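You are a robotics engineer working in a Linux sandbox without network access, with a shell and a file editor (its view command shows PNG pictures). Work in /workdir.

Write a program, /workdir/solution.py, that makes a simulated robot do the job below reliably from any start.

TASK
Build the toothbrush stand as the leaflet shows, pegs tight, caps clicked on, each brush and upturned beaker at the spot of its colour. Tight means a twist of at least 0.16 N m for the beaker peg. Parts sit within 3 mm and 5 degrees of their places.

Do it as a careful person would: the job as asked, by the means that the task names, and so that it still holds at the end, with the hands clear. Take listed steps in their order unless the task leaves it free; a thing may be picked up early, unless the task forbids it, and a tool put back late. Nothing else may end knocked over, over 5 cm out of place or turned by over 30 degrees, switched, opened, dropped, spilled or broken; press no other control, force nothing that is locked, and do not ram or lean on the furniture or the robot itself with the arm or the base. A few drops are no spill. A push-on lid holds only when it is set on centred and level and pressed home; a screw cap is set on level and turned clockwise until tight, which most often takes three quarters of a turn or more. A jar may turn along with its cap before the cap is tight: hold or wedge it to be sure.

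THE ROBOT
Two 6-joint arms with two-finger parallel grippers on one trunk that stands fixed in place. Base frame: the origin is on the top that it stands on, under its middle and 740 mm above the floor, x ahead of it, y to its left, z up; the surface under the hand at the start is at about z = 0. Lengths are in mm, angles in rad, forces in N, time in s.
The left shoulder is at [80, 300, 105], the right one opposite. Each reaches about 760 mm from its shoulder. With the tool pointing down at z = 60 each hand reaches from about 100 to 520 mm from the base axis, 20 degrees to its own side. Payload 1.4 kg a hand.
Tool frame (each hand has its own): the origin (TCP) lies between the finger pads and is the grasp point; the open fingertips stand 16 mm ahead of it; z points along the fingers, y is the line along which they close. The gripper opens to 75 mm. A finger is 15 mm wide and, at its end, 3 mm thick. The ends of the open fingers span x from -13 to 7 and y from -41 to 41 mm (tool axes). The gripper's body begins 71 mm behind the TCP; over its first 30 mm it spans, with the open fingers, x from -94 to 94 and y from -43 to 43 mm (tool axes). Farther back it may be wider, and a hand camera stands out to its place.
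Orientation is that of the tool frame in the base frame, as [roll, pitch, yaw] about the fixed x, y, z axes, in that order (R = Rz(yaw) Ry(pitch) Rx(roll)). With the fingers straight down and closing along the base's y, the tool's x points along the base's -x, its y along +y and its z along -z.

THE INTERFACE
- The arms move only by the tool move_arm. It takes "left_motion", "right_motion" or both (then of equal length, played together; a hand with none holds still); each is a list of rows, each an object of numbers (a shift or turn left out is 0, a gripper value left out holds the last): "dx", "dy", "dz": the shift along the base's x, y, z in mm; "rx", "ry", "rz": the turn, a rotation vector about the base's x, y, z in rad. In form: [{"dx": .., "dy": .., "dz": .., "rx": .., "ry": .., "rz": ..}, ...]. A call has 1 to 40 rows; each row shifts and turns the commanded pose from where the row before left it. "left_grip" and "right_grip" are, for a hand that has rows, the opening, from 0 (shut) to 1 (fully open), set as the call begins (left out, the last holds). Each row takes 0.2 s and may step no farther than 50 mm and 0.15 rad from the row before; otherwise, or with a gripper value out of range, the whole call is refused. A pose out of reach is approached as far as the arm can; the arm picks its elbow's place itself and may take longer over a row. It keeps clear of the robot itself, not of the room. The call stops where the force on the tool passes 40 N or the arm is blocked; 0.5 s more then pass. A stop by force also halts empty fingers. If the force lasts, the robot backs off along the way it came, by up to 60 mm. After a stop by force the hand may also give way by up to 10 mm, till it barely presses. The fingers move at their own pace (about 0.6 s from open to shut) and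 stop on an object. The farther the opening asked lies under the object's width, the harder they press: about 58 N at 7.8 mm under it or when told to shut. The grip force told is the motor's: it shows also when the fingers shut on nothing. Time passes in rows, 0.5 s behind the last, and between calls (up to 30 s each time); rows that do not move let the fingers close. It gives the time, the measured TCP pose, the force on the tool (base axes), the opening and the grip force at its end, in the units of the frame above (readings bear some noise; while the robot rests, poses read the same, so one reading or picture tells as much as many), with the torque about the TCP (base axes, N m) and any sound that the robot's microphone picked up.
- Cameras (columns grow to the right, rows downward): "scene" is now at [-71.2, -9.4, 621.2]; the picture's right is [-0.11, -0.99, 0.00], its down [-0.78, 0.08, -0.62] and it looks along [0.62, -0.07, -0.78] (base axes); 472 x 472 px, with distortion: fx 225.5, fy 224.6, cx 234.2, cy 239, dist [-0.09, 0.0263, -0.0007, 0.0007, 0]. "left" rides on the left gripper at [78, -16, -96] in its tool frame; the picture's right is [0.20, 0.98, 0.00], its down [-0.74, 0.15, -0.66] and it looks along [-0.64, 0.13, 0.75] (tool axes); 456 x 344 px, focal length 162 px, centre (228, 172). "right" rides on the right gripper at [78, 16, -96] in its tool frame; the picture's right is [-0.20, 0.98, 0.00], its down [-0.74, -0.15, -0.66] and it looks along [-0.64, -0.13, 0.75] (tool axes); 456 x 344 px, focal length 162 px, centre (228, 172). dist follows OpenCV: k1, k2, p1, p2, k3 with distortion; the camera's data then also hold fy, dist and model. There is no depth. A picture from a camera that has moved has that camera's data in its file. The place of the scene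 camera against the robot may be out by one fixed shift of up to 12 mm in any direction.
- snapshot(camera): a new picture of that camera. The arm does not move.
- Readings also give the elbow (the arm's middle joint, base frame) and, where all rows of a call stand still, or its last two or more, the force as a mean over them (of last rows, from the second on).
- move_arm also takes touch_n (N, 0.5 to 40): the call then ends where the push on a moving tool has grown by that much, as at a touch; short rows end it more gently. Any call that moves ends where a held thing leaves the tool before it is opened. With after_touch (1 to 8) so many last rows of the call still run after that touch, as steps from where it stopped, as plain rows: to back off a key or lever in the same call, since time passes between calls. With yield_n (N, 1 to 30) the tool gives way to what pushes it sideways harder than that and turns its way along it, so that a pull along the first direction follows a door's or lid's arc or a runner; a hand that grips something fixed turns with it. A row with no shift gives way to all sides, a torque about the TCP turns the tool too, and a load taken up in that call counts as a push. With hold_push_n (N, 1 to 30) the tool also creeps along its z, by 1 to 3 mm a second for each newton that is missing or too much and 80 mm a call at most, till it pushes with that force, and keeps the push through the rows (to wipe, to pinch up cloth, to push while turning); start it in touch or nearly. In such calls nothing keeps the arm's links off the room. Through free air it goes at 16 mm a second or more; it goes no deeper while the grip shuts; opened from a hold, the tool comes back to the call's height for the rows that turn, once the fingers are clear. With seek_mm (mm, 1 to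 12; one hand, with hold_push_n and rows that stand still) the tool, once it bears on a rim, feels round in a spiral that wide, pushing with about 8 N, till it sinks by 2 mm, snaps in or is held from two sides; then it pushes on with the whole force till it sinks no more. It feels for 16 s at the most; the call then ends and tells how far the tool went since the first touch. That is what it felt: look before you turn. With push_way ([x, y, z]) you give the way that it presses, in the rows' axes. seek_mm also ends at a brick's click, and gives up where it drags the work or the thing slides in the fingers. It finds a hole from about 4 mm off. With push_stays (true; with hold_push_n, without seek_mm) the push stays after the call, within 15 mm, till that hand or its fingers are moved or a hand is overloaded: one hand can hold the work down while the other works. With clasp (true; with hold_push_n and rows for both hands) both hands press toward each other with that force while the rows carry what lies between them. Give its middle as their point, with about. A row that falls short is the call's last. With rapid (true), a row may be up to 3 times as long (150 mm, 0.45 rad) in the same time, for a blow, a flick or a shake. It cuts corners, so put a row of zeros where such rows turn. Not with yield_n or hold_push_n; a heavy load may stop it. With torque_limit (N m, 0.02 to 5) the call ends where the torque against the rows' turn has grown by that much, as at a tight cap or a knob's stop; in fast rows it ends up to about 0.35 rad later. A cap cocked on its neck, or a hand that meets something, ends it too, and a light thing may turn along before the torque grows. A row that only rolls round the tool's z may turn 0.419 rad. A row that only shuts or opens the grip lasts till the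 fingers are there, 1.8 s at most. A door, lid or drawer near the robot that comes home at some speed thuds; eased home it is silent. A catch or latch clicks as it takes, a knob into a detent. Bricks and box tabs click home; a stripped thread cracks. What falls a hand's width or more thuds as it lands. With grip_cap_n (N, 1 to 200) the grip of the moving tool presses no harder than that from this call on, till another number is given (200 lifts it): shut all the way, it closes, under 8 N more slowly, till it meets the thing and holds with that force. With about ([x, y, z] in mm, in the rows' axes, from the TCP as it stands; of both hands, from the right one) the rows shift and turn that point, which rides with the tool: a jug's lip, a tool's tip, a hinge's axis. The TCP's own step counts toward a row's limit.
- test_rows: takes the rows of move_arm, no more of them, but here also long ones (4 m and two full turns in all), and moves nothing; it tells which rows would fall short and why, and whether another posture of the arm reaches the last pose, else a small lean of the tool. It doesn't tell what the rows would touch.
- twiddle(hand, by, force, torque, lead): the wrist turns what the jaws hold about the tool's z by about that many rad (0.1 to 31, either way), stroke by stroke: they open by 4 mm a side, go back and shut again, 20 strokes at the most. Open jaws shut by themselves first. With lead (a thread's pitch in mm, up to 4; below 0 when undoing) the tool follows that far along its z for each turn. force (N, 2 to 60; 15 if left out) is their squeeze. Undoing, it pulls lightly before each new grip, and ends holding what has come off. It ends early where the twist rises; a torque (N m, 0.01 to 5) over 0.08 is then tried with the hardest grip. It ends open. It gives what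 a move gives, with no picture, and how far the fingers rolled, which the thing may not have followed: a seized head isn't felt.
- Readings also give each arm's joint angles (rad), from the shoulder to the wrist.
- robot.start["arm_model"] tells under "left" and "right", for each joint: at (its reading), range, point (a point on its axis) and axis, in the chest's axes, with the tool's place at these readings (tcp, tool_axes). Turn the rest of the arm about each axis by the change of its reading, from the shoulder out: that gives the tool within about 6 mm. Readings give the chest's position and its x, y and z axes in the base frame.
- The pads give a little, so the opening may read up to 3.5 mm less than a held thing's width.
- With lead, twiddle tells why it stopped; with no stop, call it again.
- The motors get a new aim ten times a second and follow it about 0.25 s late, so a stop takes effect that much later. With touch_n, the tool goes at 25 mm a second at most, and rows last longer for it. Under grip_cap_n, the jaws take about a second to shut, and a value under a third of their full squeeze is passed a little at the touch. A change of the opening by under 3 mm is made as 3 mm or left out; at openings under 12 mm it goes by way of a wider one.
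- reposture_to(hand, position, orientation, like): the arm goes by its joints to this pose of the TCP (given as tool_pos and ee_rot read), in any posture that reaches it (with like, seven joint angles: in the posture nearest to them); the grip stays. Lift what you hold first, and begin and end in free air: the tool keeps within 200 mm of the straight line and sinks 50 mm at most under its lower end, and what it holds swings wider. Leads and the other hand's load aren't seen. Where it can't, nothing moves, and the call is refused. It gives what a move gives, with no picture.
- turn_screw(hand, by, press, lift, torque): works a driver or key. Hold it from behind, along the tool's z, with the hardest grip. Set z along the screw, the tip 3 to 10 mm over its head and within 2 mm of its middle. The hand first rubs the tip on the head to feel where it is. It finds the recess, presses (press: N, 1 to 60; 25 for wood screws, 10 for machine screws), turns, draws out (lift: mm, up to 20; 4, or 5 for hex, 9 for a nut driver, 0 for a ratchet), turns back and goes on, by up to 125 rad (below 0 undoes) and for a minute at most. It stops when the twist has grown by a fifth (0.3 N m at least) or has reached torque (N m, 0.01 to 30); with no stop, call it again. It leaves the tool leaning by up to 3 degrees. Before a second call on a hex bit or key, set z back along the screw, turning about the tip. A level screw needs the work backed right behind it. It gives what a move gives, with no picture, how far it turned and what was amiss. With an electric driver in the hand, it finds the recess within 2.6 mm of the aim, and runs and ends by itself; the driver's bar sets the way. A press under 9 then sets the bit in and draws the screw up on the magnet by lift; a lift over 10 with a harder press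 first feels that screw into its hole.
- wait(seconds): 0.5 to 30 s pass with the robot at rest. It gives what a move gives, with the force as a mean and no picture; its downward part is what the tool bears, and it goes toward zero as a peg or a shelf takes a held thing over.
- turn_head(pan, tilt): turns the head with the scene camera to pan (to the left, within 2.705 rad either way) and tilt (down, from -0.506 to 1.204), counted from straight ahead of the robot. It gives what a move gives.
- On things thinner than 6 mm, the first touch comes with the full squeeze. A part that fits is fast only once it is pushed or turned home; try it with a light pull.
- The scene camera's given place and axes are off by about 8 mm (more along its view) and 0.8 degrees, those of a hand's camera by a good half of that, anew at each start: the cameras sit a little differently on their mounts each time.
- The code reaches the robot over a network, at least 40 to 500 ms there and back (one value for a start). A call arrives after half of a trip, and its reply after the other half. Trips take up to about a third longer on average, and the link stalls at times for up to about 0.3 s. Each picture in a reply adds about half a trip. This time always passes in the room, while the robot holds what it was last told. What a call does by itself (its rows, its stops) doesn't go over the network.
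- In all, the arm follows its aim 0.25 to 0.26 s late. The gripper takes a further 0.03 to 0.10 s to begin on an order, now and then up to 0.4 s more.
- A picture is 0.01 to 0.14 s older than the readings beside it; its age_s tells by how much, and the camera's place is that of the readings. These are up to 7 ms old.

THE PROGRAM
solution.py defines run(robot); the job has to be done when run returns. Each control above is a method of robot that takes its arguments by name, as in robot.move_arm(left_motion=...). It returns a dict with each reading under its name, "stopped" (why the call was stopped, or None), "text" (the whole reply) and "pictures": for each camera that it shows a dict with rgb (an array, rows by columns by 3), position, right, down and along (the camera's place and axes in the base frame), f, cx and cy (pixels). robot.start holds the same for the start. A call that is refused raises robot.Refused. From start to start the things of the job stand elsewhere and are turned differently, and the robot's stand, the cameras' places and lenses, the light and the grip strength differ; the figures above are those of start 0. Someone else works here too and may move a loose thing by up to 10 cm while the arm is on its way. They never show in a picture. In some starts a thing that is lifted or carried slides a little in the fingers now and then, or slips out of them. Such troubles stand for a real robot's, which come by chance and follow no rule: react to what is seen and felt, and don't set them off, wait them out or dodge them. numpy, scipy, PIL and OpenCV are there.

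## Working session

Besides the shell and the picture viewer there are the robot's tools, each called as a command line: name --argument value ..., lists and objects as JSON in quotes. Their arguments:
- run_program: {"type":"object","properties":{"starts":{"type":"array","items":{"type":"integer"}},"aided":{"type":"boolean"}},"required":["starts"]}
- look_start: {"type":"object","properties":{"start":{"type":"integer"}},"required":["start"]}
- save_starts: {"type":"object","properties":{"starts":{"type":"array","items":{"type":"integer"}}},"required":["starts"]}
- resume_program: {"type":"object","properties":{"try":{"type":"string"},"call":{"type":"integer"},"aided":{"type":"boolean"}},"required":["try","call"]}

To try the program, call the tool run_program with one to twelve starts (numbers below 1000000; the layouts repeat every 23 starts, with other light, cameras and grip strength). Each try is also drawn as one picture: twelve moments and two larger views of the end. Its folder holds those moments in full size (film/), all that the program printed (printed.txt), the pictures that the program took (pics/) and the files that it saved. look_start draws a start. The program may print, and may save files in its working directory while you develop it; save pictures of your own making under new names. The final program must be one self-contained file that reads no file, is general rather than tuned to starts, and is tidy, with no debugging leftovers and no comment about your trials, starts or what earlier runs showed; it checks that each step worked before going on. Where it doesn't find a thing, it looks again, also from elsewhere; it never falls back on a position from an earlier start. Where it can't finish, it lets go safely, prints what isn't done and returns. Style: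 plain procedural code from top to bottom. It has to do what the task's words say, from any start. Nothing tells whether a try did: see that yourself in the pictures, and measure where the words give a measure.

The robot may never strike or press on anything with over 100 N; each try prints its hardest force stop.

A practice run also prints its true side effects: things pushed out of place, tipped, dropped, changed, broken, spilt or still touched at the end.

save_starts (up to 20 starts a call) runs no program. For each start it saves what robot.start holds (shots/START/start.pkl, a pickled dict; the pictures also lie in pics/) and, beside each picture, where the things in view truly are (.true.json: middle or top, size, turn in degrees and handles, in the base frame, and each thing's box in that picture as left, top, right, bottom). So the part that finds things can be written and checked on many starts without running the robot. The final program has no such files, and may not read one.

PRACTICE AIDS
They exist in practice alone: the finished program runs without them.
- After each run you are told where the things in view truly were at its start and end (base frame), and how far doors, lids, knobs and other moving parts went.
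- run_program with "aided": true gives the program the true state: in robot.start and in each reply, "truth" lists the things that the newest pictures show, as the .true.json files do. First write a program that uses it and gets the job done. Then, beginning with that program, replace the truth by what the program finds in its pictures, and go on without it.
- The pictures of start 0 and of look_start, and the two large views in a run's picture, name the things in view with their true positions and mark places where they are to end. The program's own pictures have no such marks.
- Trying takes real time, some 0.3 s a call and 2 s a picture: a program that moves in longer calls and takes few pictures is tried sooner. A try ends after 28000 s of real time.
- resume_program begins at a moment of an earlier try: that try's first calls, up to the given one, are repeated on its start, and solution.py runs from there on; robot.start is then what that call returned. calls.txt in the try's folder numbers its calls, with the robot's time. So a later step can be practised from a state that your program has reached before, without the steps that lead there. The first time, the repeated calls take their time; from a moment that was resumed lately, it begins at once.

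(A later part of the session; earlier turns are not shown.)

```bash
cd /workdir; cp -r src v/src_bak2; python - <<'E'
import sys;sys.path.insert(0,'dev')
from ed import sub
sub('a_geometry','from scipy.ndimage import binary_fill_holes','from scipy.ndimage import binary_fill_holes, label')

# things ride on supports
sub('d_filter','''    frame.pose = pose
    world.covariance[frame.slot], world''','''    frame.pose, frame.support = pose, support
    world.covariance[frame.slot], world''')
sub('d_filter','''def loosen(frame, root):
    world.covariance[frame.slot, frame.slot] += root @ root.T
''','''def riders(support):
    return [thing for thing in world.things if thing.support is support and thing.pose is not None]


def loosen(thing, root):
    """Allows for an unseen shift of a thing, along with all that stands on it."""
    spread = np.zeros((len(world.covariance), root.shape[1]))
    for part in [thing] + riders(thing):
        spread[part.slot] = adjoint(inv(part.pose) @ thing.pose) @ root
    world.covariance += spread @ spread.T
''')
sub('d_filter','''    loosen(frame, root)


def doubt_of''','''    world.covariance[frame.slot, frame.slot] += root @ root.T


def doubt_of''')
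sub('y_setup','''handled=False, place=None, missed=[], stops=[], sighting=None,''','''handled=False, threaded=False, place=None, support=None, sighting=None,
                                      missed=[], stops=[], haunts=[],''')
sub('y_setup','''holder=None, loose=bool(kind.holds),''','''holder=None, loose=name != "leaflet",''')
sub('y_setup','''cone(0, 0, 8, 145, 96, 110)])''','''cone(0, 0, 8, 145, 96, 110)])''')

sub('g_plan','''        if thing is arm.pedestal:
            near = near[beyond_wrist[near]]
        room[near] = np.minimum(room[near], distances(points[near], thing) - sizes[near])
''','''        if thing is arm.pedestal:
            near = near[beyond_wrist[near]]
        padding = 25 * (thing.name == "pedestal") * (sizes[near] > 10)
        room[near] = np.minimum(room[near], distances(points[near], thing) - sizes[near] - padding)
''')

sub('h_move','''    note(arm, world.robot.reposture_to(hand=arm.side, position=arm.command[:3, 3].tolist(),
                                       orientation=Rotation.from_matrix(arm.command[:3, :3]).as_euler("xyz").tolist()))
''','''    try:
        note(arm, world.robot.reposture_to(hand=arm.side, position=arm.command[:3, 3].tolist(),
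                                           orientation=Rotation.from_matrix(arm.command[:3, :3]).as_euler("xyz").tolist()))
    except world.robot.Refused:
        note(arm, world.robot.wait(seconds=0.5))
''')

sub('i_survey','''    """Looks for a thing in a picture: in the holes of its fixture if it starts in one, else on the table."""
''','''    """Looks for a thing in a picture: in the holes that it may be in, else on the table."""
    for support, pose, joint in thing.haunts if view.arm else []:
        if support.pose is not None and try_guesses(thing, view, [support.pose @ pose], support):
            thing.joint = joint
            return True
''')
sub('i_survey','''    thing.pose, thing.place, thing.handled, thing.joint, thing.stops = None, None, True, JOINTS["table"], []
''','''    if thing.support:
        thing.haunts = [(thing.support, inv(thing.support.pose) @ thing.pose, thing.joint)]
    thing.pose, thing.place, thing.handled, thing.joint, thing.stops = None, None, True, JOINTS["table"], []
''')
sub('i_survey','''    pose, thing.pose = thing.pose, None
    if find(thing, view, carry(pose, thing.points.mean(0))):
        print("    moved", thing.name, carry(pose, thing.points.mean(0)).round(), middle_of(thing).round())  # dev
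        return True
    thing.pose = pose
    return False
''','''    group = [(part, part.pose) for part in [thing] + riders(thing)]
    for part, _ in group:
        part.pose = None
    before = group[0][1]
    found = find(thing, view, carry(before, thing.points.mean(0)))
    for part, pose in group[found:]:
        part.pose = pose
        if found:
            pose = thing.pose @ inv(before) @ pose
            believe(part, pose, doubt_of(pose, 0.8, 0.3, 0.01, 0.03), thing)
    if found: print("moved", thing.name, carry(before, thing.points.mean(0)).round(), middle_of(thing).round())  # dev
    return found
''')

s=open('src/k_steps.py').read()
a=s.index('def pick(move):');b=s.index('def check_held(arm):')
s=s[:a]+'''def approach(move):
    """Brings the open fingers round a thing, looking at it twice on the way."""
    thing, arm = move.thing, move.arm
    planned = thing.pose @ move.grasp
    go(arm, reach(arm, planned @ shift(z=-move.back)), move.opening)
    for back in (move.back, 12):
        if back < move.back:
            slide(arm, thing.pose @ move.grasp @ shift(z=-back))
        loosen(thing, 0.15 * play_of(thing))
        if look(arm, thing)[0] is False and back == move.back:
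            lose(thing, middle_of(thing))
            raise Setback("the %s is not where it was" % thing.name)
        miss = untwist(inv(planned) @ thing.pose @ move.grasp)
        if norm(miss[:3]) > 8 or norm(miss[3:]) > 0.15:
            slide(arm, planned @ shift(z=-move.back))
            raise Setback("the %s lies elsewhere than thought" % thing.name)
    goal, lead = thing.pose @ move.grasp, np.zeros(3)
    for attempt in range(4):
        if attempt:
            slide(arm, shift(*lead) @ goal @ shift(z=-12))
        slide(arm, shift(*lead) @ goal, 4)
        miss = untwist(inv(tool_now(arm)) @ goal)
        print("    reach", miss[:3].round(1))  # dev
        if norm(miss[:3] / [2.5, 3.5, 3]) < 1:
            break
        lead += 0.4 * goal[:3, :3] @ np.clip(miss[:3], -6, 6)
    return miss


def pick(move):
    thing, arm = move.thing, move.arm
    thing.missed.append(move.key)
    reached = norm(approach(move)[:3]) < 6
    if reached:
        set_gap(arm, 0, grip_cap_n=thing.kind.squeeze)
    print("    gap", arm.gap, arm.reply[arm.side + "_grasp_force"])  # dev
    if not reached or not -4.5 < arm.gap - move.width < 3:
        set_gap(arm, move.opening)
        slide(arm, tool_now(arm) @ shift(z=-move.back))
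        raise Setback("the fingers did not close on the %s" % thing.name)
    move.origin = Bag(goal=thing.pose, joint=thing.joint, support=thing.support)
    if thing.support:
        move.origin.goal = inv(thing.support.pose) @ thing.pose
    thing.haunts = [(end.support, end.goal @ shift(z=-end.joint.drop), end.joint) for end in (move.origin, move) if end.support]
    pose = twist(untwist(inv(tool_now(arm)) @ thing.pose @ move.grasp) * [1, 0, 1, 0, 1, 0]) @ inv(move.grasp)
    believe(thing, pose, adjoint(inv(pose)) * [0.8, 0.4, 0.8, 0.008, 0.008, 0.008])
    arm.held, arm.move, thing.holder, thing.handled = thing, move, arm, True
    if not thing.threaded:
        slide(arm, shift(z=thing.joint.lift) @ tool_now(arm))
        check_held(arm)


'''+s[b:]
a=s.index('def let_go(arm):');b=s.index('# ---------------------------------------------------------------- fitting')
s=s[:a]+'''def let_go(arm):
    move, thing, joint = arm.move, arm.held, arm.move.joint
    relax(arm)
    pose = shift(z=-joint.drop) @ tool_now(arm) @ thing.pose
    arm.held = thing.holder = None
    believe(thing, pose, doubt_of(pose, 1 + joint.play[0], 1 + joint.drop / 3, 0.02 + joint.play[1], 0.02 + joint.play[2]),
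            move.support)
    thing.joint, thing.stops = joint, move.stops
    set_gap(arm, move.opening)
    slide(arm, tool_now(arm) @ shift(z=-move.back))


'''+s[b:]
s=s.replace('''    return move.goal if move.place is None else named("foot")[0].pose @ move.goal''','''    return move.support.pose @ move.goal if move.support else move.goal''')
a=s.index('def screw_on(arm):');b=s.index('def places():')
s=s[:a]+'''def twist_felt(arm):
    return arm.reply[arm.side + "_wrist_torque"][Z]


def round_peg(arm, angles):
    """The postures that have the hand on the peg, turned clockwise by some angles."""
    return joints_for(arm, goal_of(arm.move) @ turn(Z, -angles) @ shift(z=1) @ arm.move.grasp, 0, 0)


def turn_peg(arm, angles, force):
    """Turns the peg while pressing on it, which keeps the foot from turning along."""
    point = goal_of(arm.move)[:3, 3]
    glide(arm, [joints + levers(arm, joints, point) @ [0, 0, -force] / STIFFNESS for joints in round_peg(arm, angles)], free=False)
    state(arm, "turn %.2f twist %.2f" % (angles[-1], twist_felt(arm)))  # dev


def stroke_of(arm):
    """The angles through which the hand has room to turn round the peg."""
    angles = np.arange(-30, 31) * 0.135
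    path = round_peg(arm, angles)
    free = ~np.isnan(path[:, 0])
    free[free] = clearance(arm, path[free], arm.move.opening) > 0
    runs = label(free)[0]
    angles = angles[free & (runs == runs[np.argmin(np.abs(angles) + 10 * ~free)])]
    if len(angles) < 7:
        raise Setback("no room to turn the peg")
    return angles


def tighten(arm, start):
    """Turns on in small steps with the hardest grip. True once the peg bears well over the twist that is asked."""
    set_gap(arm, 0, grip_cap_n=200)
    for angle in start + 0.045 * np.arange(1, 14):
        turn_peg(arm, np.array([angle]), 13)
        if twist_felt(arm) > 3.5 * TIGHT:
            return True
    return False


def screw_on(arm):
    """Runs the peg down stroke by stroke, in a grip that slips when it seats, and then tightens it."""
    move, angles = arm.move, stroke_of(arm)
    arm.held.threaded, arm.held.pose = True, inv(move.grasp)
    stroke, turned, snug = angles[angles > 0], 0, False
    while turned < 2 * THREAD:
        if (snug or turned > 1.1 * THREAD) and tighten(arm, angles[0]):
            return
        stroke = stroke[5 * bool(snug or turned > 1.1 * THREAD):]
        set_gap(arm, 0, grip_cap_n=15)
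        for part in np.array_split(stroke, 1 + len(stroke) // 16) if len(stroke) else []:
            turn_peg(arm, part, 5)
            turned, snug = turned + 0.135 * len(part), twist_felt(arm) > 1.4 * TIGHT
            if snug:
                break
        send(arm, [arm.joints + arm.lag.mean(0)] * 2, move.opening)
        path = round_peg(arm, angles)
        glide(arm, path[:1 + travel(path, arm.joints).argmin()][::-1])
        stroke = angles[1:]
    raise Setback("the peg does not get tight")


def deliver(arm):
    joint = arm.move.joint
    if not arm.held.threaded:
        bring(arm, joint.lift)
        for rim in joint.rims:
            pass_rim(arm, rim)
    if joint is JOINTS["cap"]:
        click_on(arm)
    elif joint is JOINTS["peg"]:
        press(arm, goal_of(arm.move), [0, 0, -3])
        screw_on(arm)
    elif joint.play[0] < 0.8:
        push_home(arm)
    elif not joint.drop:
        lower(arm)
    let_go(arm)


# ---------------------------------------------------------------- the job

def in_place(thing):
    """Whether a thing, as last seen, sits at its place on the foot."""
    rest = named("foot")[0].pose @ thing.place @ shift(z=-thing.joint.drop)
    distance = norm(middle_of(thing) - carry(rest, thing.points.mean(0)))
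    print("placed", thing.name, thing.paint, "%.1f %.3f" % (distance, norm(thing.pose[:3, Z] - rest[:3, Z])), (middle_of(thing) - carry(rest, thing.points.mean(0))).round(1), thing.sighting and "q %.2f" % thing.sighting.quality, "t=%.0f" % world.robot.time)  # dev
    return distance < (4.5 if thing.joint.drop else 2.6) and norm(thing.pose[:3, Z] - rest[:3, Z]) < 0.08


def finish(move):
    """Takes the held thing to its goal and looks whether it sits there."""
    thing, arm = move.thing, move.arm
    deliver(arm)
    seen = look(arm, thing)[0] or look_closely(thing)
    if not seen:
        lose(thing, middle_of(thing))
        raise Setback("the %s is not where it was set down" % thing.name)
    if move.place is not None:
        thing.place = move.place
        if not in_place(thing):
            thing.place = None
            raise Setback("the %s does not sit right" % thing.name)
        if thing.joint.play[0] < 0.8:
            rest = goal_of(move)
            believe(thing, rest, doubt_of(rest, thing.joint.play[0], 0.2, *thing.joint.play[1:]), move.support)
    if move.place is not None or move.goal is not move.origin.goal:
        thing.missed = []


def carry_on(arm):
    """After a setback with a thing in the hand: tries once more, then puts it back, and at last just lets go."""
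    move = arm.move
    move.retries += 1
    if move.retries > 3 or arm.held.threaded:
        return let_go(arm)
    if move.retries > 1:
        move.goal, move.joint, move.support = move.origin.goal, move.origin.joint, move.origin.support
        move.place, move.stops = None, []
    finish(move)


def open_tasks():
    """The things that could go to the open places of the first step that has any."""
    for step in world.steps:
        tasks = [(thing, place) for name, paint, place in step if not any(thing.place is place for thing in named(name))
                 for thing in named(name) if thing.place is None and paint in (None, thing.paint)]
        if tasks:
            return tasks
    return []


def inspect():
    """Looks the stand over from both sides. The places of loose parts that have shifted are open again."""
    parts = named("beaker") + named("brush")
    for thing in parts:
        loosen(thing, doubt_of(thing.pose, 1, 0.5, 0.015, 0.05, thing.points.mean(0)))
    for arm in world.arms:
        calibrate(arm, 1)
    for thing in parts:
        if not in_place(thing):
            thing.place = None


def advance():
    """Makes the next move of the job. False when none is left."""
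    study(snap("scene"))
    for arm in world.arms:
        if arm.held:
            carry_on(arm)
            return True
    explore(world.things)
    if not open_tasks():
        inspect()
    if not open_tasks():
        return False
    move = choose(open_tasks())
    print("move", move.thing.name, move.thing.paint, move.arm.side, "tilt %.0f cost %.1f" % (np.degrees(move.tilt), move.cost), goal_of(move)[:3, 3].round(), "t=%.0f" % world.robot.time)  # dev
    pick(move)
    finish(move)
    foot = named("foot")[0]
    loosen(foot, doubt_of(foot.pose, 0.2, 0, 0, 0.001))
    return True


def build():
    setbacks = 0
    while setbacks < PATIENCE:
        checkpoint()  # dev
        try:
            if not advance():
                return
        except (Setback, world.robot.Refused) as setback:
            print("Setback:", setback)
            setbacks += 1
    raise Setback("too many setbacks")


def withdraw():
    """Sets down what is still held and takes both hands away from the stand."""
    for arm in 3 * world.arms:
        try:
            if arm.held:
                arm.move.retries = max(arm.move.retries, 1)
                carry_on(arm)
            park(arm)
        except (Setback, world.robot.Refused) as setback:
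            print("Setback:", setback)


'''+s[b:]
open('src/k_steps.py','w').write(s)
sub('b_parts','''FOOT_TOP, SOCKET_X,''','''TIGHT, THREAD, PATIENCE = 0.16, 8 * PI, 14
FOOT_TOP, SOCKET_X,''')
sub('j_grasp','''    sites = [site(thing, thing.pose, thing.joint, thing.missed), site(thing, named("foot")[0].pose @ place, JOINTS[thing.name])]
''','''    foot = named("foot")[0]
    if thing.threaded and norm(thing.pose[:3, 3] - (foot.pose @ place)[:3, 3]) > 20:
        return None
    sites = [site(thing, thing.pose, thing.joint, thing.missed), site(thing, foot.pose @ place, JOINTS[thing.name])]
''')
sub('j_grasp','''    return Bag(thing=thing, arm=world.arms[k[0]], key=(k[0],) + which, grasp=grasps.poses[which], back=grasps.back[which],
               width=grasps.width[k[1]], opening=grasps.width[k[1]] + 2 * thing.kind.spare, tilt=grasps.tilt[k[1]],
               goal=(place if end is sites[1] else end.pose) @ turn(Z, turns * 2 * PI / thing.kind.symmetry),
               joint=end.joint, place=place if end is sites[1] else None, cost=totals[0],
''','''    support = foot if end is sites[1] else named("rack")[0] if end.joint is JOINTS["rack"] else None
    goal = end.pose @ turn(Z, turns * 2 * PI / thing.kind.symmetry)
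    return Bag(thing=thing, arm=world.arms[k[0]], key=(k[0],) + which, grasp=grasps.poses[which], back=grasps.back[which],
               width=grasps.width[k[1]], opening=grasps.width[k[1]] + 2 * thing.kind.spare, tilt=grasps.tilt[k[1]],
               support=support, goal=inv(support.pose) @ goal if support else goal, joint=end.joint,
               place=place if end is sites[1] else None, cost=totals[0], retries=0,
''')
sub('j_grasp','''    for k in blocked:
        costs[k] += 3
''','''    for side, hold, copy in blocked:
        costs[side, max(hold - 1, 0):hold + 2, copy] += 1
        costs[side, hold, copy] += 2
''')
sub('i_survey','''def look_from(options):
    """Takes a picture from the first of some arms' postures that can be reached, and tells which that was."""
''','''def look_from(options):
    """Takes a picture from the first of some arms' postures that can be reached, and tells which that was."""
''')
sub('i_survey','''def calibrate(arm, count):''','''def look_closely(thing):
    """Looks at a thing from up to two other postures. True once it is seen."""
    outline = carry(thing.pose, thing.points)
    for _ in range(2):
        options = [(arm, joints) for arm in world.arms for joints in lookouts(arm, [middle_of(thing)], 250)[:40]]
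        options.sort(key=lambda option: travel(option[1], option[0].joints) / 2000 - in_view(*option, outline).mean())
        thing.sighting = None
        if look_from(options) and convincing(thing.sighting):
            return True
    return False


def calibrate(arm, count):''')
open('src/z_run.py','w').write('''

def run(robot):
    set_up(robot)
    try:
        survey()
        world.steps = places()
        build()
    except (Setback, robot.Refused) as setback:
        print("Giving up:", setback)
    withdraw()
    undone = [thing.paint + " " + thing.name for thing in world.things if thing.kind.holds and thing.place is None]
    print("Not done: " + ", ".join(undone) if undone else "The stand is built.")
''')
s=open('dev/tail.py').read()
s=s.replace('''_make = make
MADE = [0]


def make(move):
    if MADE[0] >= LIMIT:
        raise SystemExit
    MADE[0] += 1
    return _make(move)
''','''_advance = advance
MADE = [0, 0]


def advance():
    if MADE[0] >= LIMIT or MADE[1] >= SETBACKS:
        raise SystemExit
    MADE[0] += 1
    MADE[1] += 1
    result = _advance()
    MADE[1] -= 1
    return result
''').replace('''def resume():
    build()
''','''def resume():
    build()
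    withdraw()
''').replace('''    except BaseException:
''','''    except SystemExit:
        print("ABORT")
    except BaseException:
''')
open('dev/tail.py','w').write(s)
sub('/workdir/dev/build.py',"LIMIT=%s\\n'%(","LIMIT=%s\\nSETBACKS=%s\\n'%(")
sub('/workdir/dev/build.py',"A.get('limit',999))","A.get('limit',999),A.get('setbacks',3))")
sub('k_steps','''    press(arm, goal_of(arm.move), [0, 0, -2], 3)
''','''    press(arm, goal_of(arm.move), [0, 0, -2], 3)
    print("clicked", arm.clicked, height(arm).round(1))  # dev
''')
sub('/workdir/dev/fakebot.py',"h+'_wrist_torque':[0,0,0]","h+'_wrist_torque':[0,0,0.7*(a.held is not None and a.held.name=='peg')]")
E
grep -n "loose" src/*.py | cut -c1-170; python dev/build.py nokeep; cd dev; (OMP_NUM_THREADS=1 timeout 550 python fakebot.py 0 > ../v/f0.txt 2>&1 &) ; OMP_NUM_THREADS=1 timeout 550 python fakebot.py 1 > ../v/f1.txt 2>&1; cut -c1-150 ../v/f0.txt | tail -60
```

```text
src/d_filter.py:48:def loosen(thing, root):
src/e_vision.py:16:                                pose=np.eye(4), slot=None, coarse=3, loose=False) for arm in world.arms}
src/f_find.py:34:    if thing.loose and view.arm and not (convincing(sighting) and sighting.surprise < 3 and sighting.quality > 0.8):
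src/f_find.py:39:            loosen(thing, play)
src/i_survey.py:71:        if seen.get(id(thing)) is False and thing.loose and not thing.holder and thing.place is None \
src/k_steps.py:26:        loosen(thing, 0.15 * play_of(thing))
src/k_steps.py:72:    loosen(thing, 0.02 * play_of(thing))
src/k_steps.py:175:    """Lowers a loosely fitting thing to the middle of its place."""
src/k_steps.py:337:    """Looks the stand over from both sides. The places of loose parts that have shifted are open again."""
src/k_steps.py:340:        loosen(thing, doubt_of(thing.pose, 1, 0.5, 0.015, 0.05, thing.points.mean(0)))
src/k_steps.py:365:    loosen(foot, doubt_of(foot.pose, 0.2, 0, 0, 0.001))
src/y_setup.py:28:                                      points=kind.points, coarse=kind.coarse, holder=None, loose=name != "leaflet",
back 510.9343176639203
Traceback (most recent call last):
  File "/tmp/fake0/sol.py", line 1958, in run
    _run(Counted(robot, 0))
    ~~~~^^^^^^^^^^^^^^^^^^^
  File "/tmp/fake0/sol.py", line 1875, in run
    survey()
    ~~~~~~^^
  File "/tmp/fake0/sol.py", line 1315, in survey
    choose_rest(arm)
    ~~~~~~~~~~~^^^^^
  File "/tmp/fake0/sol.py", line 1290, in choose_rest
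    arm.rest = options[np.argmax(clearance(arm, options, FULL_GAP) - 8 * np.abs(swings - 0.5))]
                                 ~~~~~~~~~^^^^^^^^^^^^^^^^^^^^^^^^
  File "/tmp/fake0/sol.py", line 879, in clearance
    padding = 25 * (thing.name == "pedestal") * (sizes[near] > 10)
                    ^^^^^^^^^^
AttributeError: 'types.SimpleNamespace' object has no attribute 'name'

END t=5 cpu=4
```

```bash
cd /workdir; python - <<'E'
import sys;sys.path.insert(0,'dev')
from ed import sub
sub('g_plan','''25 * (thing.name == "pedestal") * (sizes[near] > 10)''','''25 * (thing is arm.pedestal or thing is other.pedestal) * (sizes[near] > 10)''')
sub('g_plan','''    other = other_arm(arm)
    far_centres''','''    far_centres''')
sub('g_plan','''    joints = np.asarray(joints)
    centres, radii''','''    joints, other = np.asarray(joints), other_arm(arm)
    centres, radii''')
sub('/workdir/dev/fakebot.py',"if not t.loose or t.holder: continue","if not t.kind.holds or t.holder: continue")
sub('/workdir/dev/fakebot.py',"if t.loose and not t.holder and t.pose","if t.kind.holds and not t.holder and t.pose")
E
python dev/build.py nokeep; cd dev; (OMP_NUM_THREADS=1 timeout 550 python fakebot.py 0 > ../v/f0.txt 2>&1 &) ; OMP_NUM_THREADS=1 timeout 550 python fakebot.py 1 > ../v/f1.txt 2>&1; sleep 20; cut -c1-150 ../v/f0.txt | grep -v fake | tail -60; tail -5 ../v/f1.txt
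```

```text
back 510.9343176639203
move dish white left tilt 0 cost 7.3 [257. -60.  15.] t=51
placed dish white 1.2 0.013 [-0.4  0.5  1. ] q 0.99 t=97
move post wood left tilt 0 cost 5.7 [258.  26.   8.] t=97
placed post wood 4.2 0.024 [-1.5 -1.  -3.9] q 0.97 t=127
Setback: the post does not sit right
move post wood right tilt 0 cost 5.6 [258.  26.   8.] t=127
placed post wood 0.6 0.012 [0.3 0.2 0.5] q 1.00 t=165
move post wood left tilt 22 cost 5.9 [ 257. -146.    7.] t=165
placed post wood 8.8 0.021 [-5.1  1.2 -7.1] q 0.98 t=202
Setback: the post does not sit right
move post wood right tilt 0 cost 5.6 [ 256. -146.    7.] t=202
placed post wood 0.3 0.003 [ 0.2 -0.1  0.2] q 1.00 t=239
move bridge wood right tilt 0 cost 6.6 [257. -60. 101.] t=239
Setback: the bridge is not where it was set down
ABORT
END t=280 cpu=27
placed post wood 0.2 0.002 [-0.1  0.1  0.2] q 1.00 t=229
move bridge wood right tilt 0 cost 6.6 [ 256. -109.  101.] t=229
Setback: the bridge is not where it was set down
ABORT
END t=270 cpu=29
```

```bash
cd /workdir; python - <<'E'
import sys;sys.path.insert(0,'dev')
from ed import sub
sub('/workdir/dev/fakebot.py',"np.linalg.norm(E[:2,3])<3 and -30<E[2,3]<12","np.linalg.norm(E[:2,3])<15 and -30<E[2,3]<12")
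sub('/workdir/dev/fakebot.py',"""            for n,G in s.places:
                if n==t.name and np.linalg.norm((inv(G)@P)[:2,3])<3 and P[2,3]-G[2,3]>-30: low=min(low,P[2,3]-G[2,3]+8*(n=='brush' and G[2,3]>10))
            if low<0: a.joints=m.joints_for(a,m.shift(z=-low)@m.tool_now(a),.2,0)
""","""            T=m.shift(z=max(-low,0))@m.tool_now(a)
            for n,G in s.places:
                z=P[2,3]-G[2,3]+8*(n=='brush' and G[2,3]>10)
                if n==t.name and np.linalg.norm((inv(G)@P)[:2,3])<15 and -40<z<0:
                    E=inv(G)@P;T=G@m.shift(z=-8*(n=='brush' and G[2,3]>10))@m.turn(2,np.arctan2(E[1,0],E[0,0]))@inv(t.pose);low=-1
            if low<0: a.joints=m.joints_for(a,T,.2,0)
""")
sub('/workdir/dev/fakebot.py',"        return s.reply()\n    def put(","        return s.reply(text='a click')\n    def put(")
E
cd dev; (OMP_NUM_THREADS=1 timeout 550 python fakebot.py 0 > ../v/f0.txt 2>&1 &) ; OMP_NUM_THREADS=1 timeout 550 python fakebot.py 1 > ../v/f1.txt 2>&1; sleep 20; cut -c1-150 ../v/f0.txt | grep -v fake | tail -50; tail -5 ../v/f1.txt
```

```text
back 510.9343176639203
move dish white left tilt 0 cost 7.3 [257. -60.  15.] t=51
placed dish white 1.2 0.011 [-0.2  0.7  1. ] q 0.99 t=97
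move post wood left tilt 0 cost 5.7 [258.  26.   8.] t=97
placed post wood 0.5 0.003 [0.1 0.2 0.5] q 1.00 t=127
move post wood left tilt 22 cost 5.9 [ 256. -146.    7.] t=127
placed post wood 0.5 0.011 [0.4 0.1 0.3] q 1.00 t=160
move bridge wood right tilt 0 cost 6.6 [256. -60. 101.] t=160
placed bridge wood 0.6 0.004 [0.4 0.1 0.4] q 0.98 t=200
move cap dark right tilt 0 cost 7.1 [ 256. -146.  113.] t=200
clicked True -0.0
placed cap dark 2.9 0.022 [ 2.8  0.6 -0.1] q 1.00 t=229
Setback: the cap does not sit right
move cap dark left tilt -7 cost 7.3 [256.  26. 113.] t=229
clicked True 0.5
placed cap dark 0.3 0.008 [ 0.3 -0.1 -0.1] q 1.00 t=267
move cap dark right tilt 0 cost 7.4 [ 256. -146.  113.] t=267
Setback: the fingers did not close on the cap
move cap dark right tilt 0 cost 7.3 [ 256. -146.  113.] t=288
Setback: the fingers did not close on the cap
ABORT
END t=300 cpu=30
placed peg white 29.9 0.104 [-22.8   3.5 -19. ] q 0.94 t=460
Setback: the peg does not sit right
Setback: no way to take the peg to its place
ABORT
END t=460 cpu=53
```

```bash
cd /workdir; python - <<'E'
import sys;sys.path.insert(0,'dev')
from ed import sub
sub('k_steps','''    return distance < (4.5 if thing.joint.drop else 2.6) and norm(thing.pose[:3, Z] - rest[:3, Z]) < 0.08''',
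'''    return distance < (2.6 if thing.name == "beaker" else 5) and norm(thing.pose[:3, Z] - rest[:3, Z]) < 0.085''')
E
python dev/build.py setbacks=3
```

```text
(no output)
```

run_program --starts '[0,1,3,5]'

```text
start 0: the program ran to its end; ended at 760 s after 416 calls; force stops 0; side effects: stand dish is still touched; picture: runs/018_start0/film.png
truly, at the start (base frame, mm): drip dish middle [486.0, 249.0, 10.0], turned 94.0 degrees; brush bridge middle [436.0, -156.0, 6.0], turned 128.0 degrees; bamboo post middle [378.0, 243.0, 65.0], turned -90.0 degrees; bamboo post middle [378.0, 187.0, 65.0], turned -90.0 degrees; green beaker middle [374.0, -525.0, 43.0], turned -119.0 degrees; orange beaker middle [231.0, -334.0, 43.0], turned 126.0 degrees; red toothbrush middle [365.0, -355.0, 97.0], turned -90.0 degrees; yellow toothbrush middle [365.0, -435.0, 97.0], turned -90.0 degrees; pink toothbrush middle [365.0, -315.0, 97.0], turned -90.0 degrees; black toothbrush middle [365.0, -395.0, 97.0], turned -90.0 degrees; post cap middle [132.0, 37.0, 9.0], turned 167.0 degrees; beaker peg middle [163.0, 344.0, 16.0], turned 74.0 degrees; post cap middle [181.0, 238.0, 9.0], turned 179.0 degrees; beaker peg middle [375.0, 317.0, 16.0], turned -45.0 degrees; mouthwash bottle middle [703.0, 470.0, 107.0], turned -95.0 degrees; lid middle [703.0, 470.0, 202.0], turned -95.0 degrees
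truly, at the end (base frame, mm): drip dish middle [259.0, -99.0, 38.0], turned -90.0 degrees; brush bridge middle [436.0, -156.0, 6.0], turned 128.0 degrees; green beaker middle [374.0, -525.0, 43.0], turned -119.0 degrees; orange beaker middle [231.0, -334.0, 43.0], turned 126.0 degrees; red toothbrush middle [365.0, -355.0, 97.0], turned -90.0 degrees; yellow toothbrush middle [365.0, -435.0, 97.0], turned -90.0 degrees; pink toothbrush middle [365.0, -315.0, 97.0], turned -90.0 degrees; black toothbrush middle [365.0, -395.0, 97.0], turned -90.0 degrees; post cap middle [132.0, 37.0, 9.0], turned 167.0 degrees; beaker peg middle [163.0, 344.0, 16.0], turned 74.0 degrees; beaker peg middle [375.0, 317.0, 16.0], turned -45.0 degrees; stand foot middle [258.0, -59.0, 16.0], turned -90.0 degrees; leaflet middle [650.0, -28.0, 133.0], turned -87.0 degrees
back 535.6373646478391
move dish white left tilt 0 cost 7.3 [246. -58.  15.] t=68
Setback: the dish lies elsewhere than thought
move dish white left tilt 0 cost 7.4 [246. -58.  15.] t=80
Setback: the dish does not go in
Setback: the dish does not go in
ABORT
END t=760 cpu=17

start 1: the program ran to its end; ended at 597 s after 291 calls; force stops 0; side effects: stand bridge is still touched; picture: runs/018_start1/film.png
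truly, at the start (base frame, mm): drip dish middle [450.0, 70.0, 10.0], turned 63.0 degrees; brush bridge middle [450.0, -171.0, 6.0], turned -60.0 degrees; bamboo post middle [378.0, 193.0, 65.0], turned -90.0 degrees; bamboo post middle [378.0, 137.0, 65.0], turned -90.0 degrees; green beaker middle [293.0, -606.0, 43.0], turned -120.0 degrees; orange beaker middle [216.0, -361.0, 43.0], turned -138.0 degrees; red toothbrush middle [365.0, -405.0, 97.0], turned -90.0 degrees; yellow toothbrush middle [365.0, -485.0, 97.0], turned -90.0 degrees; pink toothbrush middle [365.0, -365.0, 97.0], turned -90.0 degrees; black toothbrush middle [365.0, -445.0, 97.0], turned -90.0 degrees; post cap middle [284.0, 155.0, 9.0], turned -88.0 degrees; beaker peg middle [205.0, 370.0, 16.0], turned -170.0 degrees; post cap middle [143.0, 222.0, 9.0], turned -115.0 degrees; beaker peg middle [325.0, 313.0, 16.0], turned -108.0 degrees; mouthwash bottle middle [703.0, 420.0, 107.0], turned -95.0 degrees; lid middle [703.0, 420.0, 202.0], turned -95.0 degrees
truly, at the end (base frame, mm): drip dish middle [258.0, -110.0, 24.0], turned 90.0 degrees; brush bridge middle [260.0, -107.0, 142.0], turned 90.0 degrees; bamboo post middle [259.0, -196.0, 65.0], turned -90.0 degrees; bamboo post middle [258.0, -24.0, 65.0], turned -90.0 degrees; green beaker middle [293.0, -606.0, 43.0], turned -120.0 degrees; orange beaker middle [216.0, -361.0, 43.0], turned -138.0 degrees; red toothbrush middle [365.0, -405.0, 97.0], turned -90.0 degrees; yellow toothbrush middle [365.0, -485.0, 97.0], turned -90.0 degrees; pink toothbrush middle [365.0, -365.0, 97.0], turned -90.0 degrees; black toothbrush middle [365.0, -445.0, 97.0], turned -90.0 degrees; post cap middle [284.0, 155.0, 9.0], turned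 -88.0 degrees; beaker peg middle [205.0, 370.0, 16.0], turned -170.0 degrees; post cap middle [143.0, 222.0, 9.0], turned -115.0 degrees; beaker peg middle [325.0, 313.0, 16.0], turned -108.0 degrees; stand foot middle [258.0, -110.0, 16.0], turned -90.0 degrees; leaflet middle [670.0, -171.0, 133.0], turned -89.0 degrees
back 528.7273633479695
move dish white left tilt 7 cost 7.6 [ 255. -110.   15.] t=70
placed dish white 0.5 0.010 [ 0.2 -0.5 -0.1] q 0.91 t=143
move post wood left tilt 0 cost 5.6 [255. -24.   8.] t=143
moved holder [377. 164.  10.] [377. 171.  10.]
placed post wood 0.6 0.005 [-0.2  0.1  0.6] q 0.94 t=194
move post wood left tilt 30 cost 6.0 [ 254. -196.    8.] t=194
moved post [375. 136.  61.] [377. 192.  61.]
Setback: the post lies elsewhere than thought
move post wood left tilt 30 cost 6.0 [ 254. -196.    8.] t=203
placed post wood 0.8 0.009 [-0.4  0.4  0.6] q 0.97 t=254
move bridge wood right tilt 0 cost 6.7 [ 254. -111.  101.] t=254
Setback: the bridge does not go in
Setback: the bridge does not go in
ABORT
END t=596 cpu=21

start 3: the program ran to its end; ended at 939 s after 469 calls; force stops 0; side effects: none; picture: runs/018_start3/film.png
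truly, at the start (base frame, mm): drip dish middle [416.0, 31.0, 10.0], turned -21.0 degrees; brush bridge middle [433.0, -171.0, 6.0], turned 114.0 degrees; bamboo post middle [378.0, 243.0, 65.0], turned -90.0 degrees; bamboo post middle [378.0, 187.0, 65.0], turned -90.0 degrees; green beaker middle [230.0, -504.0, 43.0], turned 167.0 degrees; orange beaker middle [121.0, -169.0, 43.0], turned 175.0 degrees; red toothbrush middle [365.0, -355.0, 97.0], turned -90.0 degrees; yellow toothbrush middle [368.0, -431.0, 97.0], turned -105.0 degrees; pink toothbrush middle [365.0, -315.0, 97.0], turned -90.0 degrees; black toothbrush middle [365.0, -395.0, 97.0], turned -90.0 degrees; post cap middle [159.0, 152.0, 9.0], turned -36.0 degrees; beaker peg middle [276.0, 324.0, 16.0], turned -22.0 degrees; post cap middle [272.0, 191.0, 9.0], turned 90.0 degrees; beaker peg middle [447.0, 283.0, 16.0], turned 96.0 degrees; mouthwash bottle middle [703.0, 470.0, 107.0], turned -95.0 degrees; lid middle [703.0, 470.0, 202.0], turned -95.0 degrees
truly, at the end (base frame, mm): drip dish middle [258.0, -59.0, 24.0], turned -90.0 degrees; brush bridge middle [258.0, -60.0, 106.0], turned -90.0 degrees; bamboo post middle [258.0, -146.0, 65.0], turned -179.0 degrees; bamboo post middle [258.0, 26.0, 65.0], turned -90.0 degrees; green beaker middle [257.0, 86.0, 76.0], turned -50.0 degrees; orange beaker middle [259.0, -204.0, 76.0], turned -146.0 degrees; red toothbrush middle [365.0, -355.0, 97.0], turned -90.0 degrees; yellow toothbrush middle [368.0, -431.0, 97.0], turned -105.0 degrees; pink toothbrush middle [365.0, -315.0, 97.0], turned -90.0 degrees; black toothbrush middle [365.0, -395.0, 97.0], turned -90.0 degrees; post cap middle [258.0, -146.0, 121.0], turned -97.0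 degrees; beaker peg middle [258.0, -205.0, 68.0], turned 31.0 degrees; post cap middle [258.0, 26.0, 121.0], turned 56.0 degrees; stand foot middle [258.0, -60.0, 16.0], turned -90.0 degrees; leaflet middle [640.0, -121.0, 133.0], turned -97.0 degrees
back 527.7177238566047
move dish white right tilt -15 cost 7.3 [253. -60.  15.] t=58
placed dish white 0.6 0.024 [0.2 0.5 0.2] q 0.97 t=99
move post wood left tilt 0 cost 5.7 [254.  26.   8.] t=99
placed post wood 0.5 0.007 [ 0.4 -0.2 -0.4] q 0.96 t=141
move post wood left tilt 22 cost 5.9 [ 252. -146.    7.] t=141
placed post wood 0.3 0.005 [ 0.  -0.1 -0.3] q 1.00 t=177
move bridge wood right tilt 0 cost 6.7 [253. -60. 101.] t=177
placed bridge wood 0.6 0.001 [ 0.   0.3 -0.5] q 0.96 t=214
move cap dark left tilt 7 cost 7.3 [254.  26. 113.] t=214
clicked False -2.5
placed cap dark 3.2 0.002 [ 1.1 -0.6 -3. ] q 1.00 t=255
move cap dark right tilt 0 cost 7.2 [ 252. -146.  113.] t=255
clicked False -2.4
placed cap dark 2.3 0.024 [ 1.  -0.1 -2.1] q 1.00 t=301
move peg white left tilt -68 cost 14.9 [360.  10.   0.] t=301
move peg white right tilt 0 cost 5.9 [ 251. -205.   21.] t=336
placed peg white 1.1 0.002 [ 0.2  0.3 -1.1] q 0.91 t=528
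move peg white left tilt 90 cost 19.1 [452. 177.  14.] t=528
move peg white right tilt -45 cost 12.7 [360. 100.   0.] t=570
move peg white left tilt 0 cost 5.9 [254.  85.  21.] t=611
placed peg white 0.4 0.009 [-0.1 -0.3  0.3] q 0.75 t=777
move beaker green right tilt 22 cost 6.4 [255.  85.  32.] t=777
placed beaker green 1.3 0.033 [-0.6  0.6  1. ] q 0.94 t=821
move beaker orange left tilt 45 cost 7.4 [ 251. -206.   31.] t=821
placed beaker orange 2.6 0.011 [ 1.1 -1.2  2.1] q 0.91 t=864
Setback: the beaker does not sit right
move beaker orange right tilt 22 cost 7.2 [ 251. -205.   31.] t=864
placed beaker orange 3.0 0.030 [-0.3  2.9  0.4] q 0.97 t=903
Setback: the beaker does not sit right
move beaker orange right tilt -30 cost 7.6 [ 251. -205.   31.] t=903
placed beaker orange 5.5 0.045 [-1.7  2.6 -4.5] q 0.88 t=938
Setback: the beaker does not sit right
ABORT
END t=938 cpu=49

start 5: the program ran to its end; ended at 1099 s after 496 calls; force stops 0; side effects: none; picture: runs/018_start5/film.png
truly, at the start (base frame, mm): drip dish middle [417.0, 32.0, 10.0], turned -165.0 degrees; brush bridge middle [90.0, -80.0, 6.0], turned 88.0 degrees; bamboo post middle [378.0, 243.0, 65.0], turned -90.0 degrees; bamboo post middle [378.0, 187.0, 65.0], turned -90.0 degrees; green beaker middle [220.0, -451.0, 43.0], turned 92.0 degrees; orange beaker middle [198.0, -353.0, 43.0], turned -29.0 degrees; red toothbrush middle [365.0, -355.0, 97.0], turned -90.0 degrees; yellow toothbrush middle [363.0, -435.0, 97.0], turned -105.0 degrees; pink toothbrush middle [365.0, -315.0, 97.0], turned -90.0 degrees; black toothbrush middle [362.0, -395.0, 96.0], turned -100.0 degrees; post cap middle [262.0, 165.0, 9.0], turned -92.0 degrees; beaker peg middle [356.0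, 429.0, 16.0], turned -55.0 degrees; post cap middle [189.0, 199.0, 9.0], turned -101.0 degrees; beaker peg middle [467.0, 313.0, 16.0], turned 83.0 degrees; mouthwash bottle middle [703.0, 470.0, 107.0], turned -95.0 degrees; stand foot middle [258.0, -60.0, 16.0], turned -90.0 degrees
truly, at the end (base frame, mm): drip dish middle [256.0, -61.0, 24.0], turned 90.0 degrees; brush bridge middle [256.0, -60.0, 106.0], turned 89.0 degrees; bamboo post middle [256.0, -146.0, 65.0], turned 180.0 degrees; bamboo post middle [257.0, 26.0, 65.0], turned -90.0 degrees; green beaker middle [136.0, -446.0, 43.0], turned 93.0 degrees; orange beaker middle [198.0, -353.0, 43.0], turned -29.0 degrees; red toothbrush middle [365.0, -355.0, 97.0], turned -90.0 degrees; yellow toothbrush middle [363.0, -435.0, 97.0], turned -105.0 degrees; pink toothbrush middle [365.0, -315.0, 97.0], turned -90.0 degrees; black toothbrush middle [362.0, -395.0, 96.0], turned -100.0 degrees; post cap middle [256.0, -146.0, 121.0], turned -121.0 degrees; beaker peg middle [258.0, 85.0, 68.0], turned 90.0 degrees; post cap middle [257.0, 26.0, 121.0], turned -172.0 degrees; beaker peg middle [255.0, -205.0, 68.0], turned 105.0 degrees; stand foot middle [256.0, -60.0, 16.0], turned -90.0 degrees
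back 556.8977295393781
move dish white left tilt -7 cost 7.2 [256. -61.  14.] t=61
placed dish white 0.8 0.005 [-0.1 -0.4  0.7] q 0.96 t=122
move post wood left tilt 0 cost 5.7 [257.  25.   7.] t=122
placed post wood 0.7 0.006 [ 0.  -0.1 -0.7] q 0.93 t=156
move post wood left tilt 15 cost 5.8 [ 256. -147.    7.] t=156
Setback: out of the left arm's reach
move post wood right tilt 0 cost 5.6 [ 256. -147.    7.] t=189
placed post wood 1.1 0.003 [-0.4 -0.5  0.9] q 0.98 t=235
move bridge wood left tilt 7 cost 6.6 [256. -61. 101.] t=235
placed bridge wood 1.1 0.011 [ 0.   1.  -0.4] q 0.94 t=331
move cap dark left tilt 0 cost 7.2 [257.  25. 113.] t=331
clicked False -2.1
placed cap dark 2.3 0.011 [ 0.8 -0.  -2.2] q 1.00 t=374
move cap dark right tilt 15 cost 7.5 [ 256. -147.  112.] t=374
clicked False -0.8
placed cap dark 2.3 0.015 [ 1.1  0.2 -2. ] q 1.00 t=424
move peg white left tilt 60 cost 12.3 [390. 340.   0.] t=424
move peg white left tilt 0 cost 5.9 [257.  84.  21.] t=465
Setback: the peg slipped out of the fingers
move peg white left tilt 0 cost 6.3 [257.  85.  20.] t=651
placed peg white 1.3 0.002 [-0.   0.2 -1.3] q 0.87 t=707
move peg white left tilt 68 cost 12.5 [120. -80.   0.] t=707
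move peg white right tilt 0 cost 6.0 [ 256. -206.   20.] t=750
placed peg white 2.0 0.003 [-1.7 -1.1 -0. ] q 0.81 t=1086
move beaker green right tilt 22 cost 6.4 [257.  84.  31.] t=1086
moved beaker [ 217. -452.   43.] [ 134. -448.   43.]
Setback: the beaker lies elsewhere than thought
ABORT
END t=1098 cpu=44
```

```bash
cd /workdir; cut -c1-190 runs/018_start0/log.txt | sed -n 1,62p
```

```text
#0  look scene foot8/0 leaf9/3 rack8/5 hold8/1 brid9/0 dish8/0 beak10/1 peg9/0 cap10/0 cap10/0
#3  look scene foot9/0 leaf9/1 rack8/0 hold8/0 brid9/0 dish9/0 beak9/0 beak10/0 peg9/0 cap10/0 cap10/0
back 535.6373646478391
#6  look scene foot8/0 leaf9/1 rack8/0 hold8/0 brid9/0 dish9/0 beak10/0 beak10/0 peg8/0 cap10/0 cap10/0
#8  look left foot9/2 hold8/1 dish9/0 peg8/1 cap10/0
#10  look left foot9/2 leaf10/1 brid8/0 cap10/1
#12  look left foot9/1 leaf10/0 hold8/0 post10/1 brid8/0 dish!3/1 cap10/0
#14  look left foot9/1 hold9/0 post9/0 brid9/0 dish8/0 peg8/1 cap10/0
#15  look scene foot8/0 leaf9/1 rack8/0 brid9/0 beak10/0 beak10/0 peg7/0 peg8/0 cap10/0 cap10/0
#18  look right foot8/0 rack7/1 brus8/0 brid9/2 beak7/1 cap7/1
#20  look right foot9/1 rack8/0 brus8/0 brid9/0 beak10/1
#22  look right foot9/1 brid9/0 cap10/0 cap10/0
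#24  look right foot9/0 rack9/1 post9/0 brus9/0 brid9/0 beak9/0
#25  look scene foot9/0 leaf9/1 hold8/0 post8/0 brid8/0 dish9/0 beak10/0 peg8/0 peg9/0 cap10/0 cap10/0
#28  look left foot9/1 hold9/0 post10/0 post10/0 dish8/1 peg9/2
#29  look scene foot8/0 leaf9/1 rack8/0 hold9/0 post7/0 post9/0 brus9/0 brid9/0 dish9/0 beak10/0 beak10/0 peg7/0 peg9/0 cap10/0 cap10/0
#32  look right rack8/0 brus8/0 brus9/0 brus8/2 brus9/0 brid9/1 beak10/2
#33  look scene foot8/0 leaf9/1 rack9/0 hold10/0 post9/0 post8/0 brus8/0 brus8/1 brus8/0 brus8/0 brid9/0 dish9/0 beak10/0 beak10/0 peg6/0 peg10/0 cap10/0 cap10/0
== checkpoint 33 t=68 cpu=8
#34  look scene foot8/0 leaf9/1 rack9/0 hold9/0 post8/0 post9/0 brus8/0 brus7/1 brus8/0 brus9/0 brid9/0 dish9/0 beak10/0 beak10/0 peg6/0 peg8/0 cap10/0 cap10/0
move dish white left tilt 0 cost 7.3 [246. -58.  15.] t=68
#37    shifted dish [-15.01  13.34   2.11   0.01  -0.01  -0.01]
  look left foot9/1 hold8/1 post9/0 post10/1 dish6/4 peg10/2
Setback: the dish lies elsewhere than thought
== checkpoint 38 t=80 cpu=8
#39  look scene foot9/0 leaf9/1 rack10/0 hold9/0 post8/0 post7/0 brus8/0 brus8/0 brus8/0 brus7/0 brid9/0 dish6/1 beak9/0 beak10/0 peg6/0 cap10/0 cap10/0
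move dish white left tilt 0 cost 7.4 [246. -58.  15.] t=80
#41  look left hold8/1 post10/0 post9/0 dish6/3 peg6/1 peg7/1
#43  look left hold8/1 post10/1 dish6/2 peg6/0 peg!5/0
    reach [-0.6  1.   1.9]
    gap 31.2 57.5
#47  look left hold7/1 post10/0 dish!5/1 peg6/1 peg!5/1
    held [-0.469  0.     1.758 -0.    -0.004  0.   ] 31.2
#49  look left foot9/1 leaf10/1 brid8/1 dish!5/3
    held [-0.469  0.     1.758 -0.    -0.004  0.   ] 31.2
#51  look left foot9/1 leaf10/0 brid8/0 dish!5/2
    held [-0.469  0.     1.758 -0.    -0.004  0.   ] 31.2
    entry 1 1 [  -5.5   -2.1    5.9 -117.3   33.7    3.1] [ 3. -6.  2.] t=107
    tip [   2.7   -2.2    5.3 -118.6   26.     2.8] [-1. -1.  2.] t=109
    tip [   3.    -1.8    6.3 -106.3   -0.7    0.5] [-2.  7. -1.] t=111
    tip [   1.8   -0.1    6.6 -109.7    0.4    2. ] [1. 3. 1.] t=113
    tip [-0.8  0.3  3.9 -9.5  5.5 -5.9] [-2.  4.  3.] t=115
    peck [-0.8  0.3  3.9 -9.5  5.5 -5.9] [-2.  4.  3.] t=115
    rub [-1.2 -0.7  3.7 -9.5  7.5 -3.1] [-2.  4.  0.] t=118
    entry 1 1 [  -3.9   -2.9    6.9 -113.2   36.3    1.9] [ 4. -8.  1.] t=124
    tip [   7.5   -1.2    4.3 -107.4   10.9    2.2] [ 1. -3.  1.] t=126
    tip [  7.5  -1.    6.4 -98.1 -14.    5.3] [-2.  6.  0.] t=128
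    tip [   4.1    0.7    6.8 -111.7  -12.4   -1.1] [-0.  5. -0.] t=130
    tip [ -3.4  -0.2   3.1 -11.6  12.5   2.8] [-0.  3.  2.] t=132
    peck [ -3.4  -0.2   3.1 -11.6  12.5   2.8] [-0.  3.  2.] t=132
    rub [ -2.7  -1.    3.6 -10.6  10.9  -6.2] [-3.  4. -0.] t=134
#70  look left foot9/1 leaf10/0 brid8/1 dish!5/3
    held [-0.469  0.     1.758 -0.    -0.004  0.   ] 31.2
    entry -1 1 [   5.9   -4.4   10.1 -116.7  -49.9   -0.4] [ 4. -7.  3.] t=141
    tip [  -9.    -4.     7.9 -119.5  -14.1   -0.5] [-2.  5. -1.] t=143
    tip [  -5.8   -3.5    6.  -131.3   12.4   -7.5] [ 1. -2.  3.] t=145
    tip [  -2.9    0.4    5.1 -117.2   10.3   -5.2] [ 2. -3.  3.] t=147
    tip [ -1.6   0.4   2.9 -13.3   8.7  -1.1] [-4.  6. -0.] t=149
    peck [ -1.6   0.4   2.9 -13.3   8.7  -1.1] [-4.  6. -0.] t=149
    rub [-2.6 -0.8  2.8 -9.8  9.9 -2.8] [ 0. -0.  2.] t=151
#78  look left foot10/1 leaf9/0 brid8/0 dish!5/4
    held [-0.469  0.     1.758 -0.    -0.004  0.   ] 31.0
```

View /workdir/runs/018_start0/film.png

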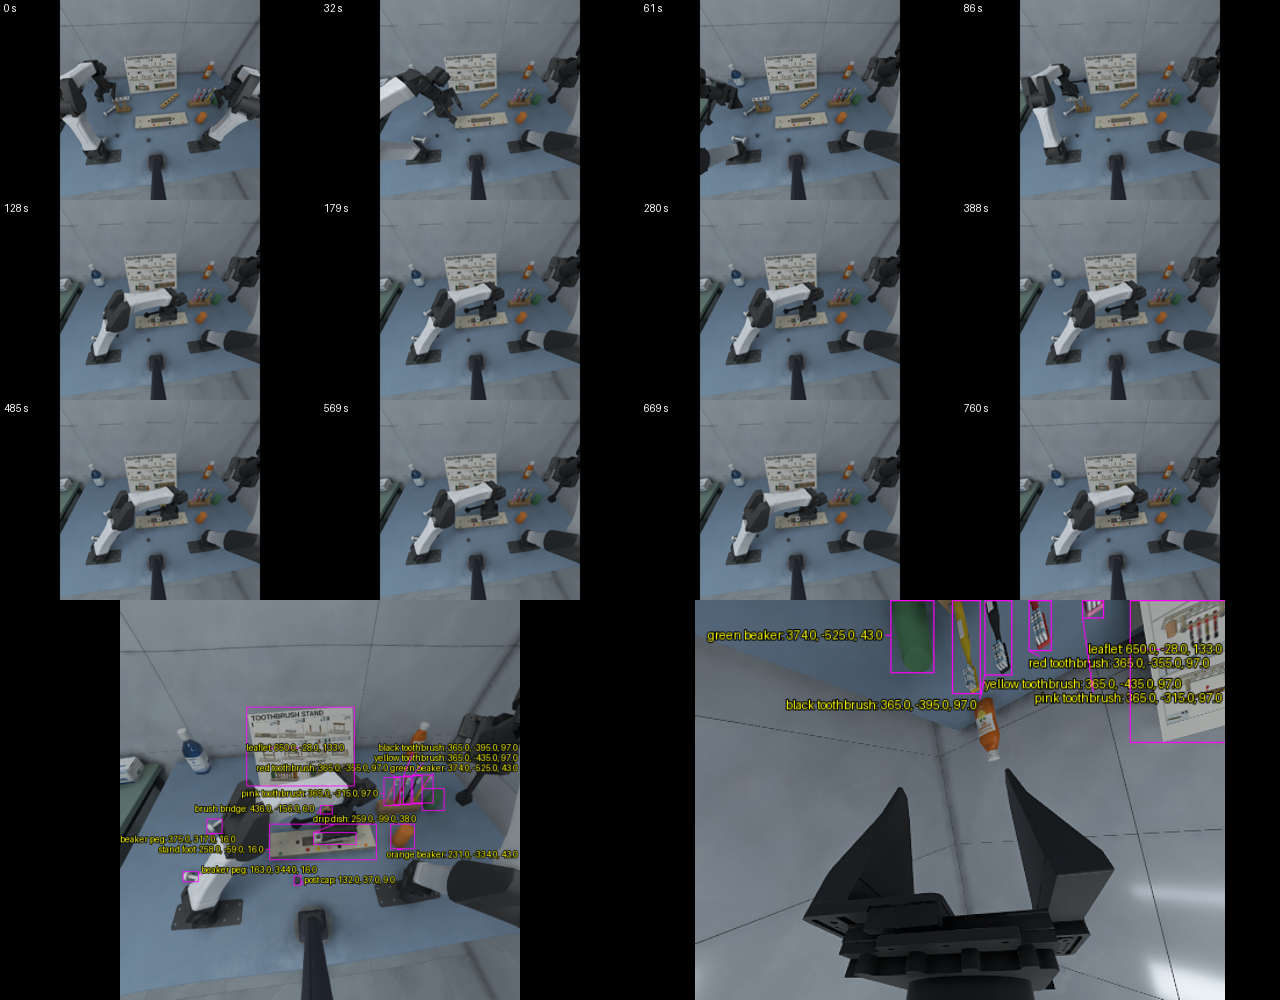

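```bash
cd /workdir/dev; python st.py 018_start0 37 41 47 49 cols=2 crop=40,0,420,260 | cut -c1-150
```

```text
moved dish [474. 252.   9.] [484. 303.   9.]
  look left foot9/1 hold8/1 post9/0 post10/1 dish9/0 peg10/2
  look left hold8/1 post10/0 post9/0 dish6/3 peg6/1 peg7/0
  look left hold8/0 post10/0 dish!5/1 peg6/1 peg!5/1
  look left foot9/1 leaf10/1 brid8/1 dish!5/2
```

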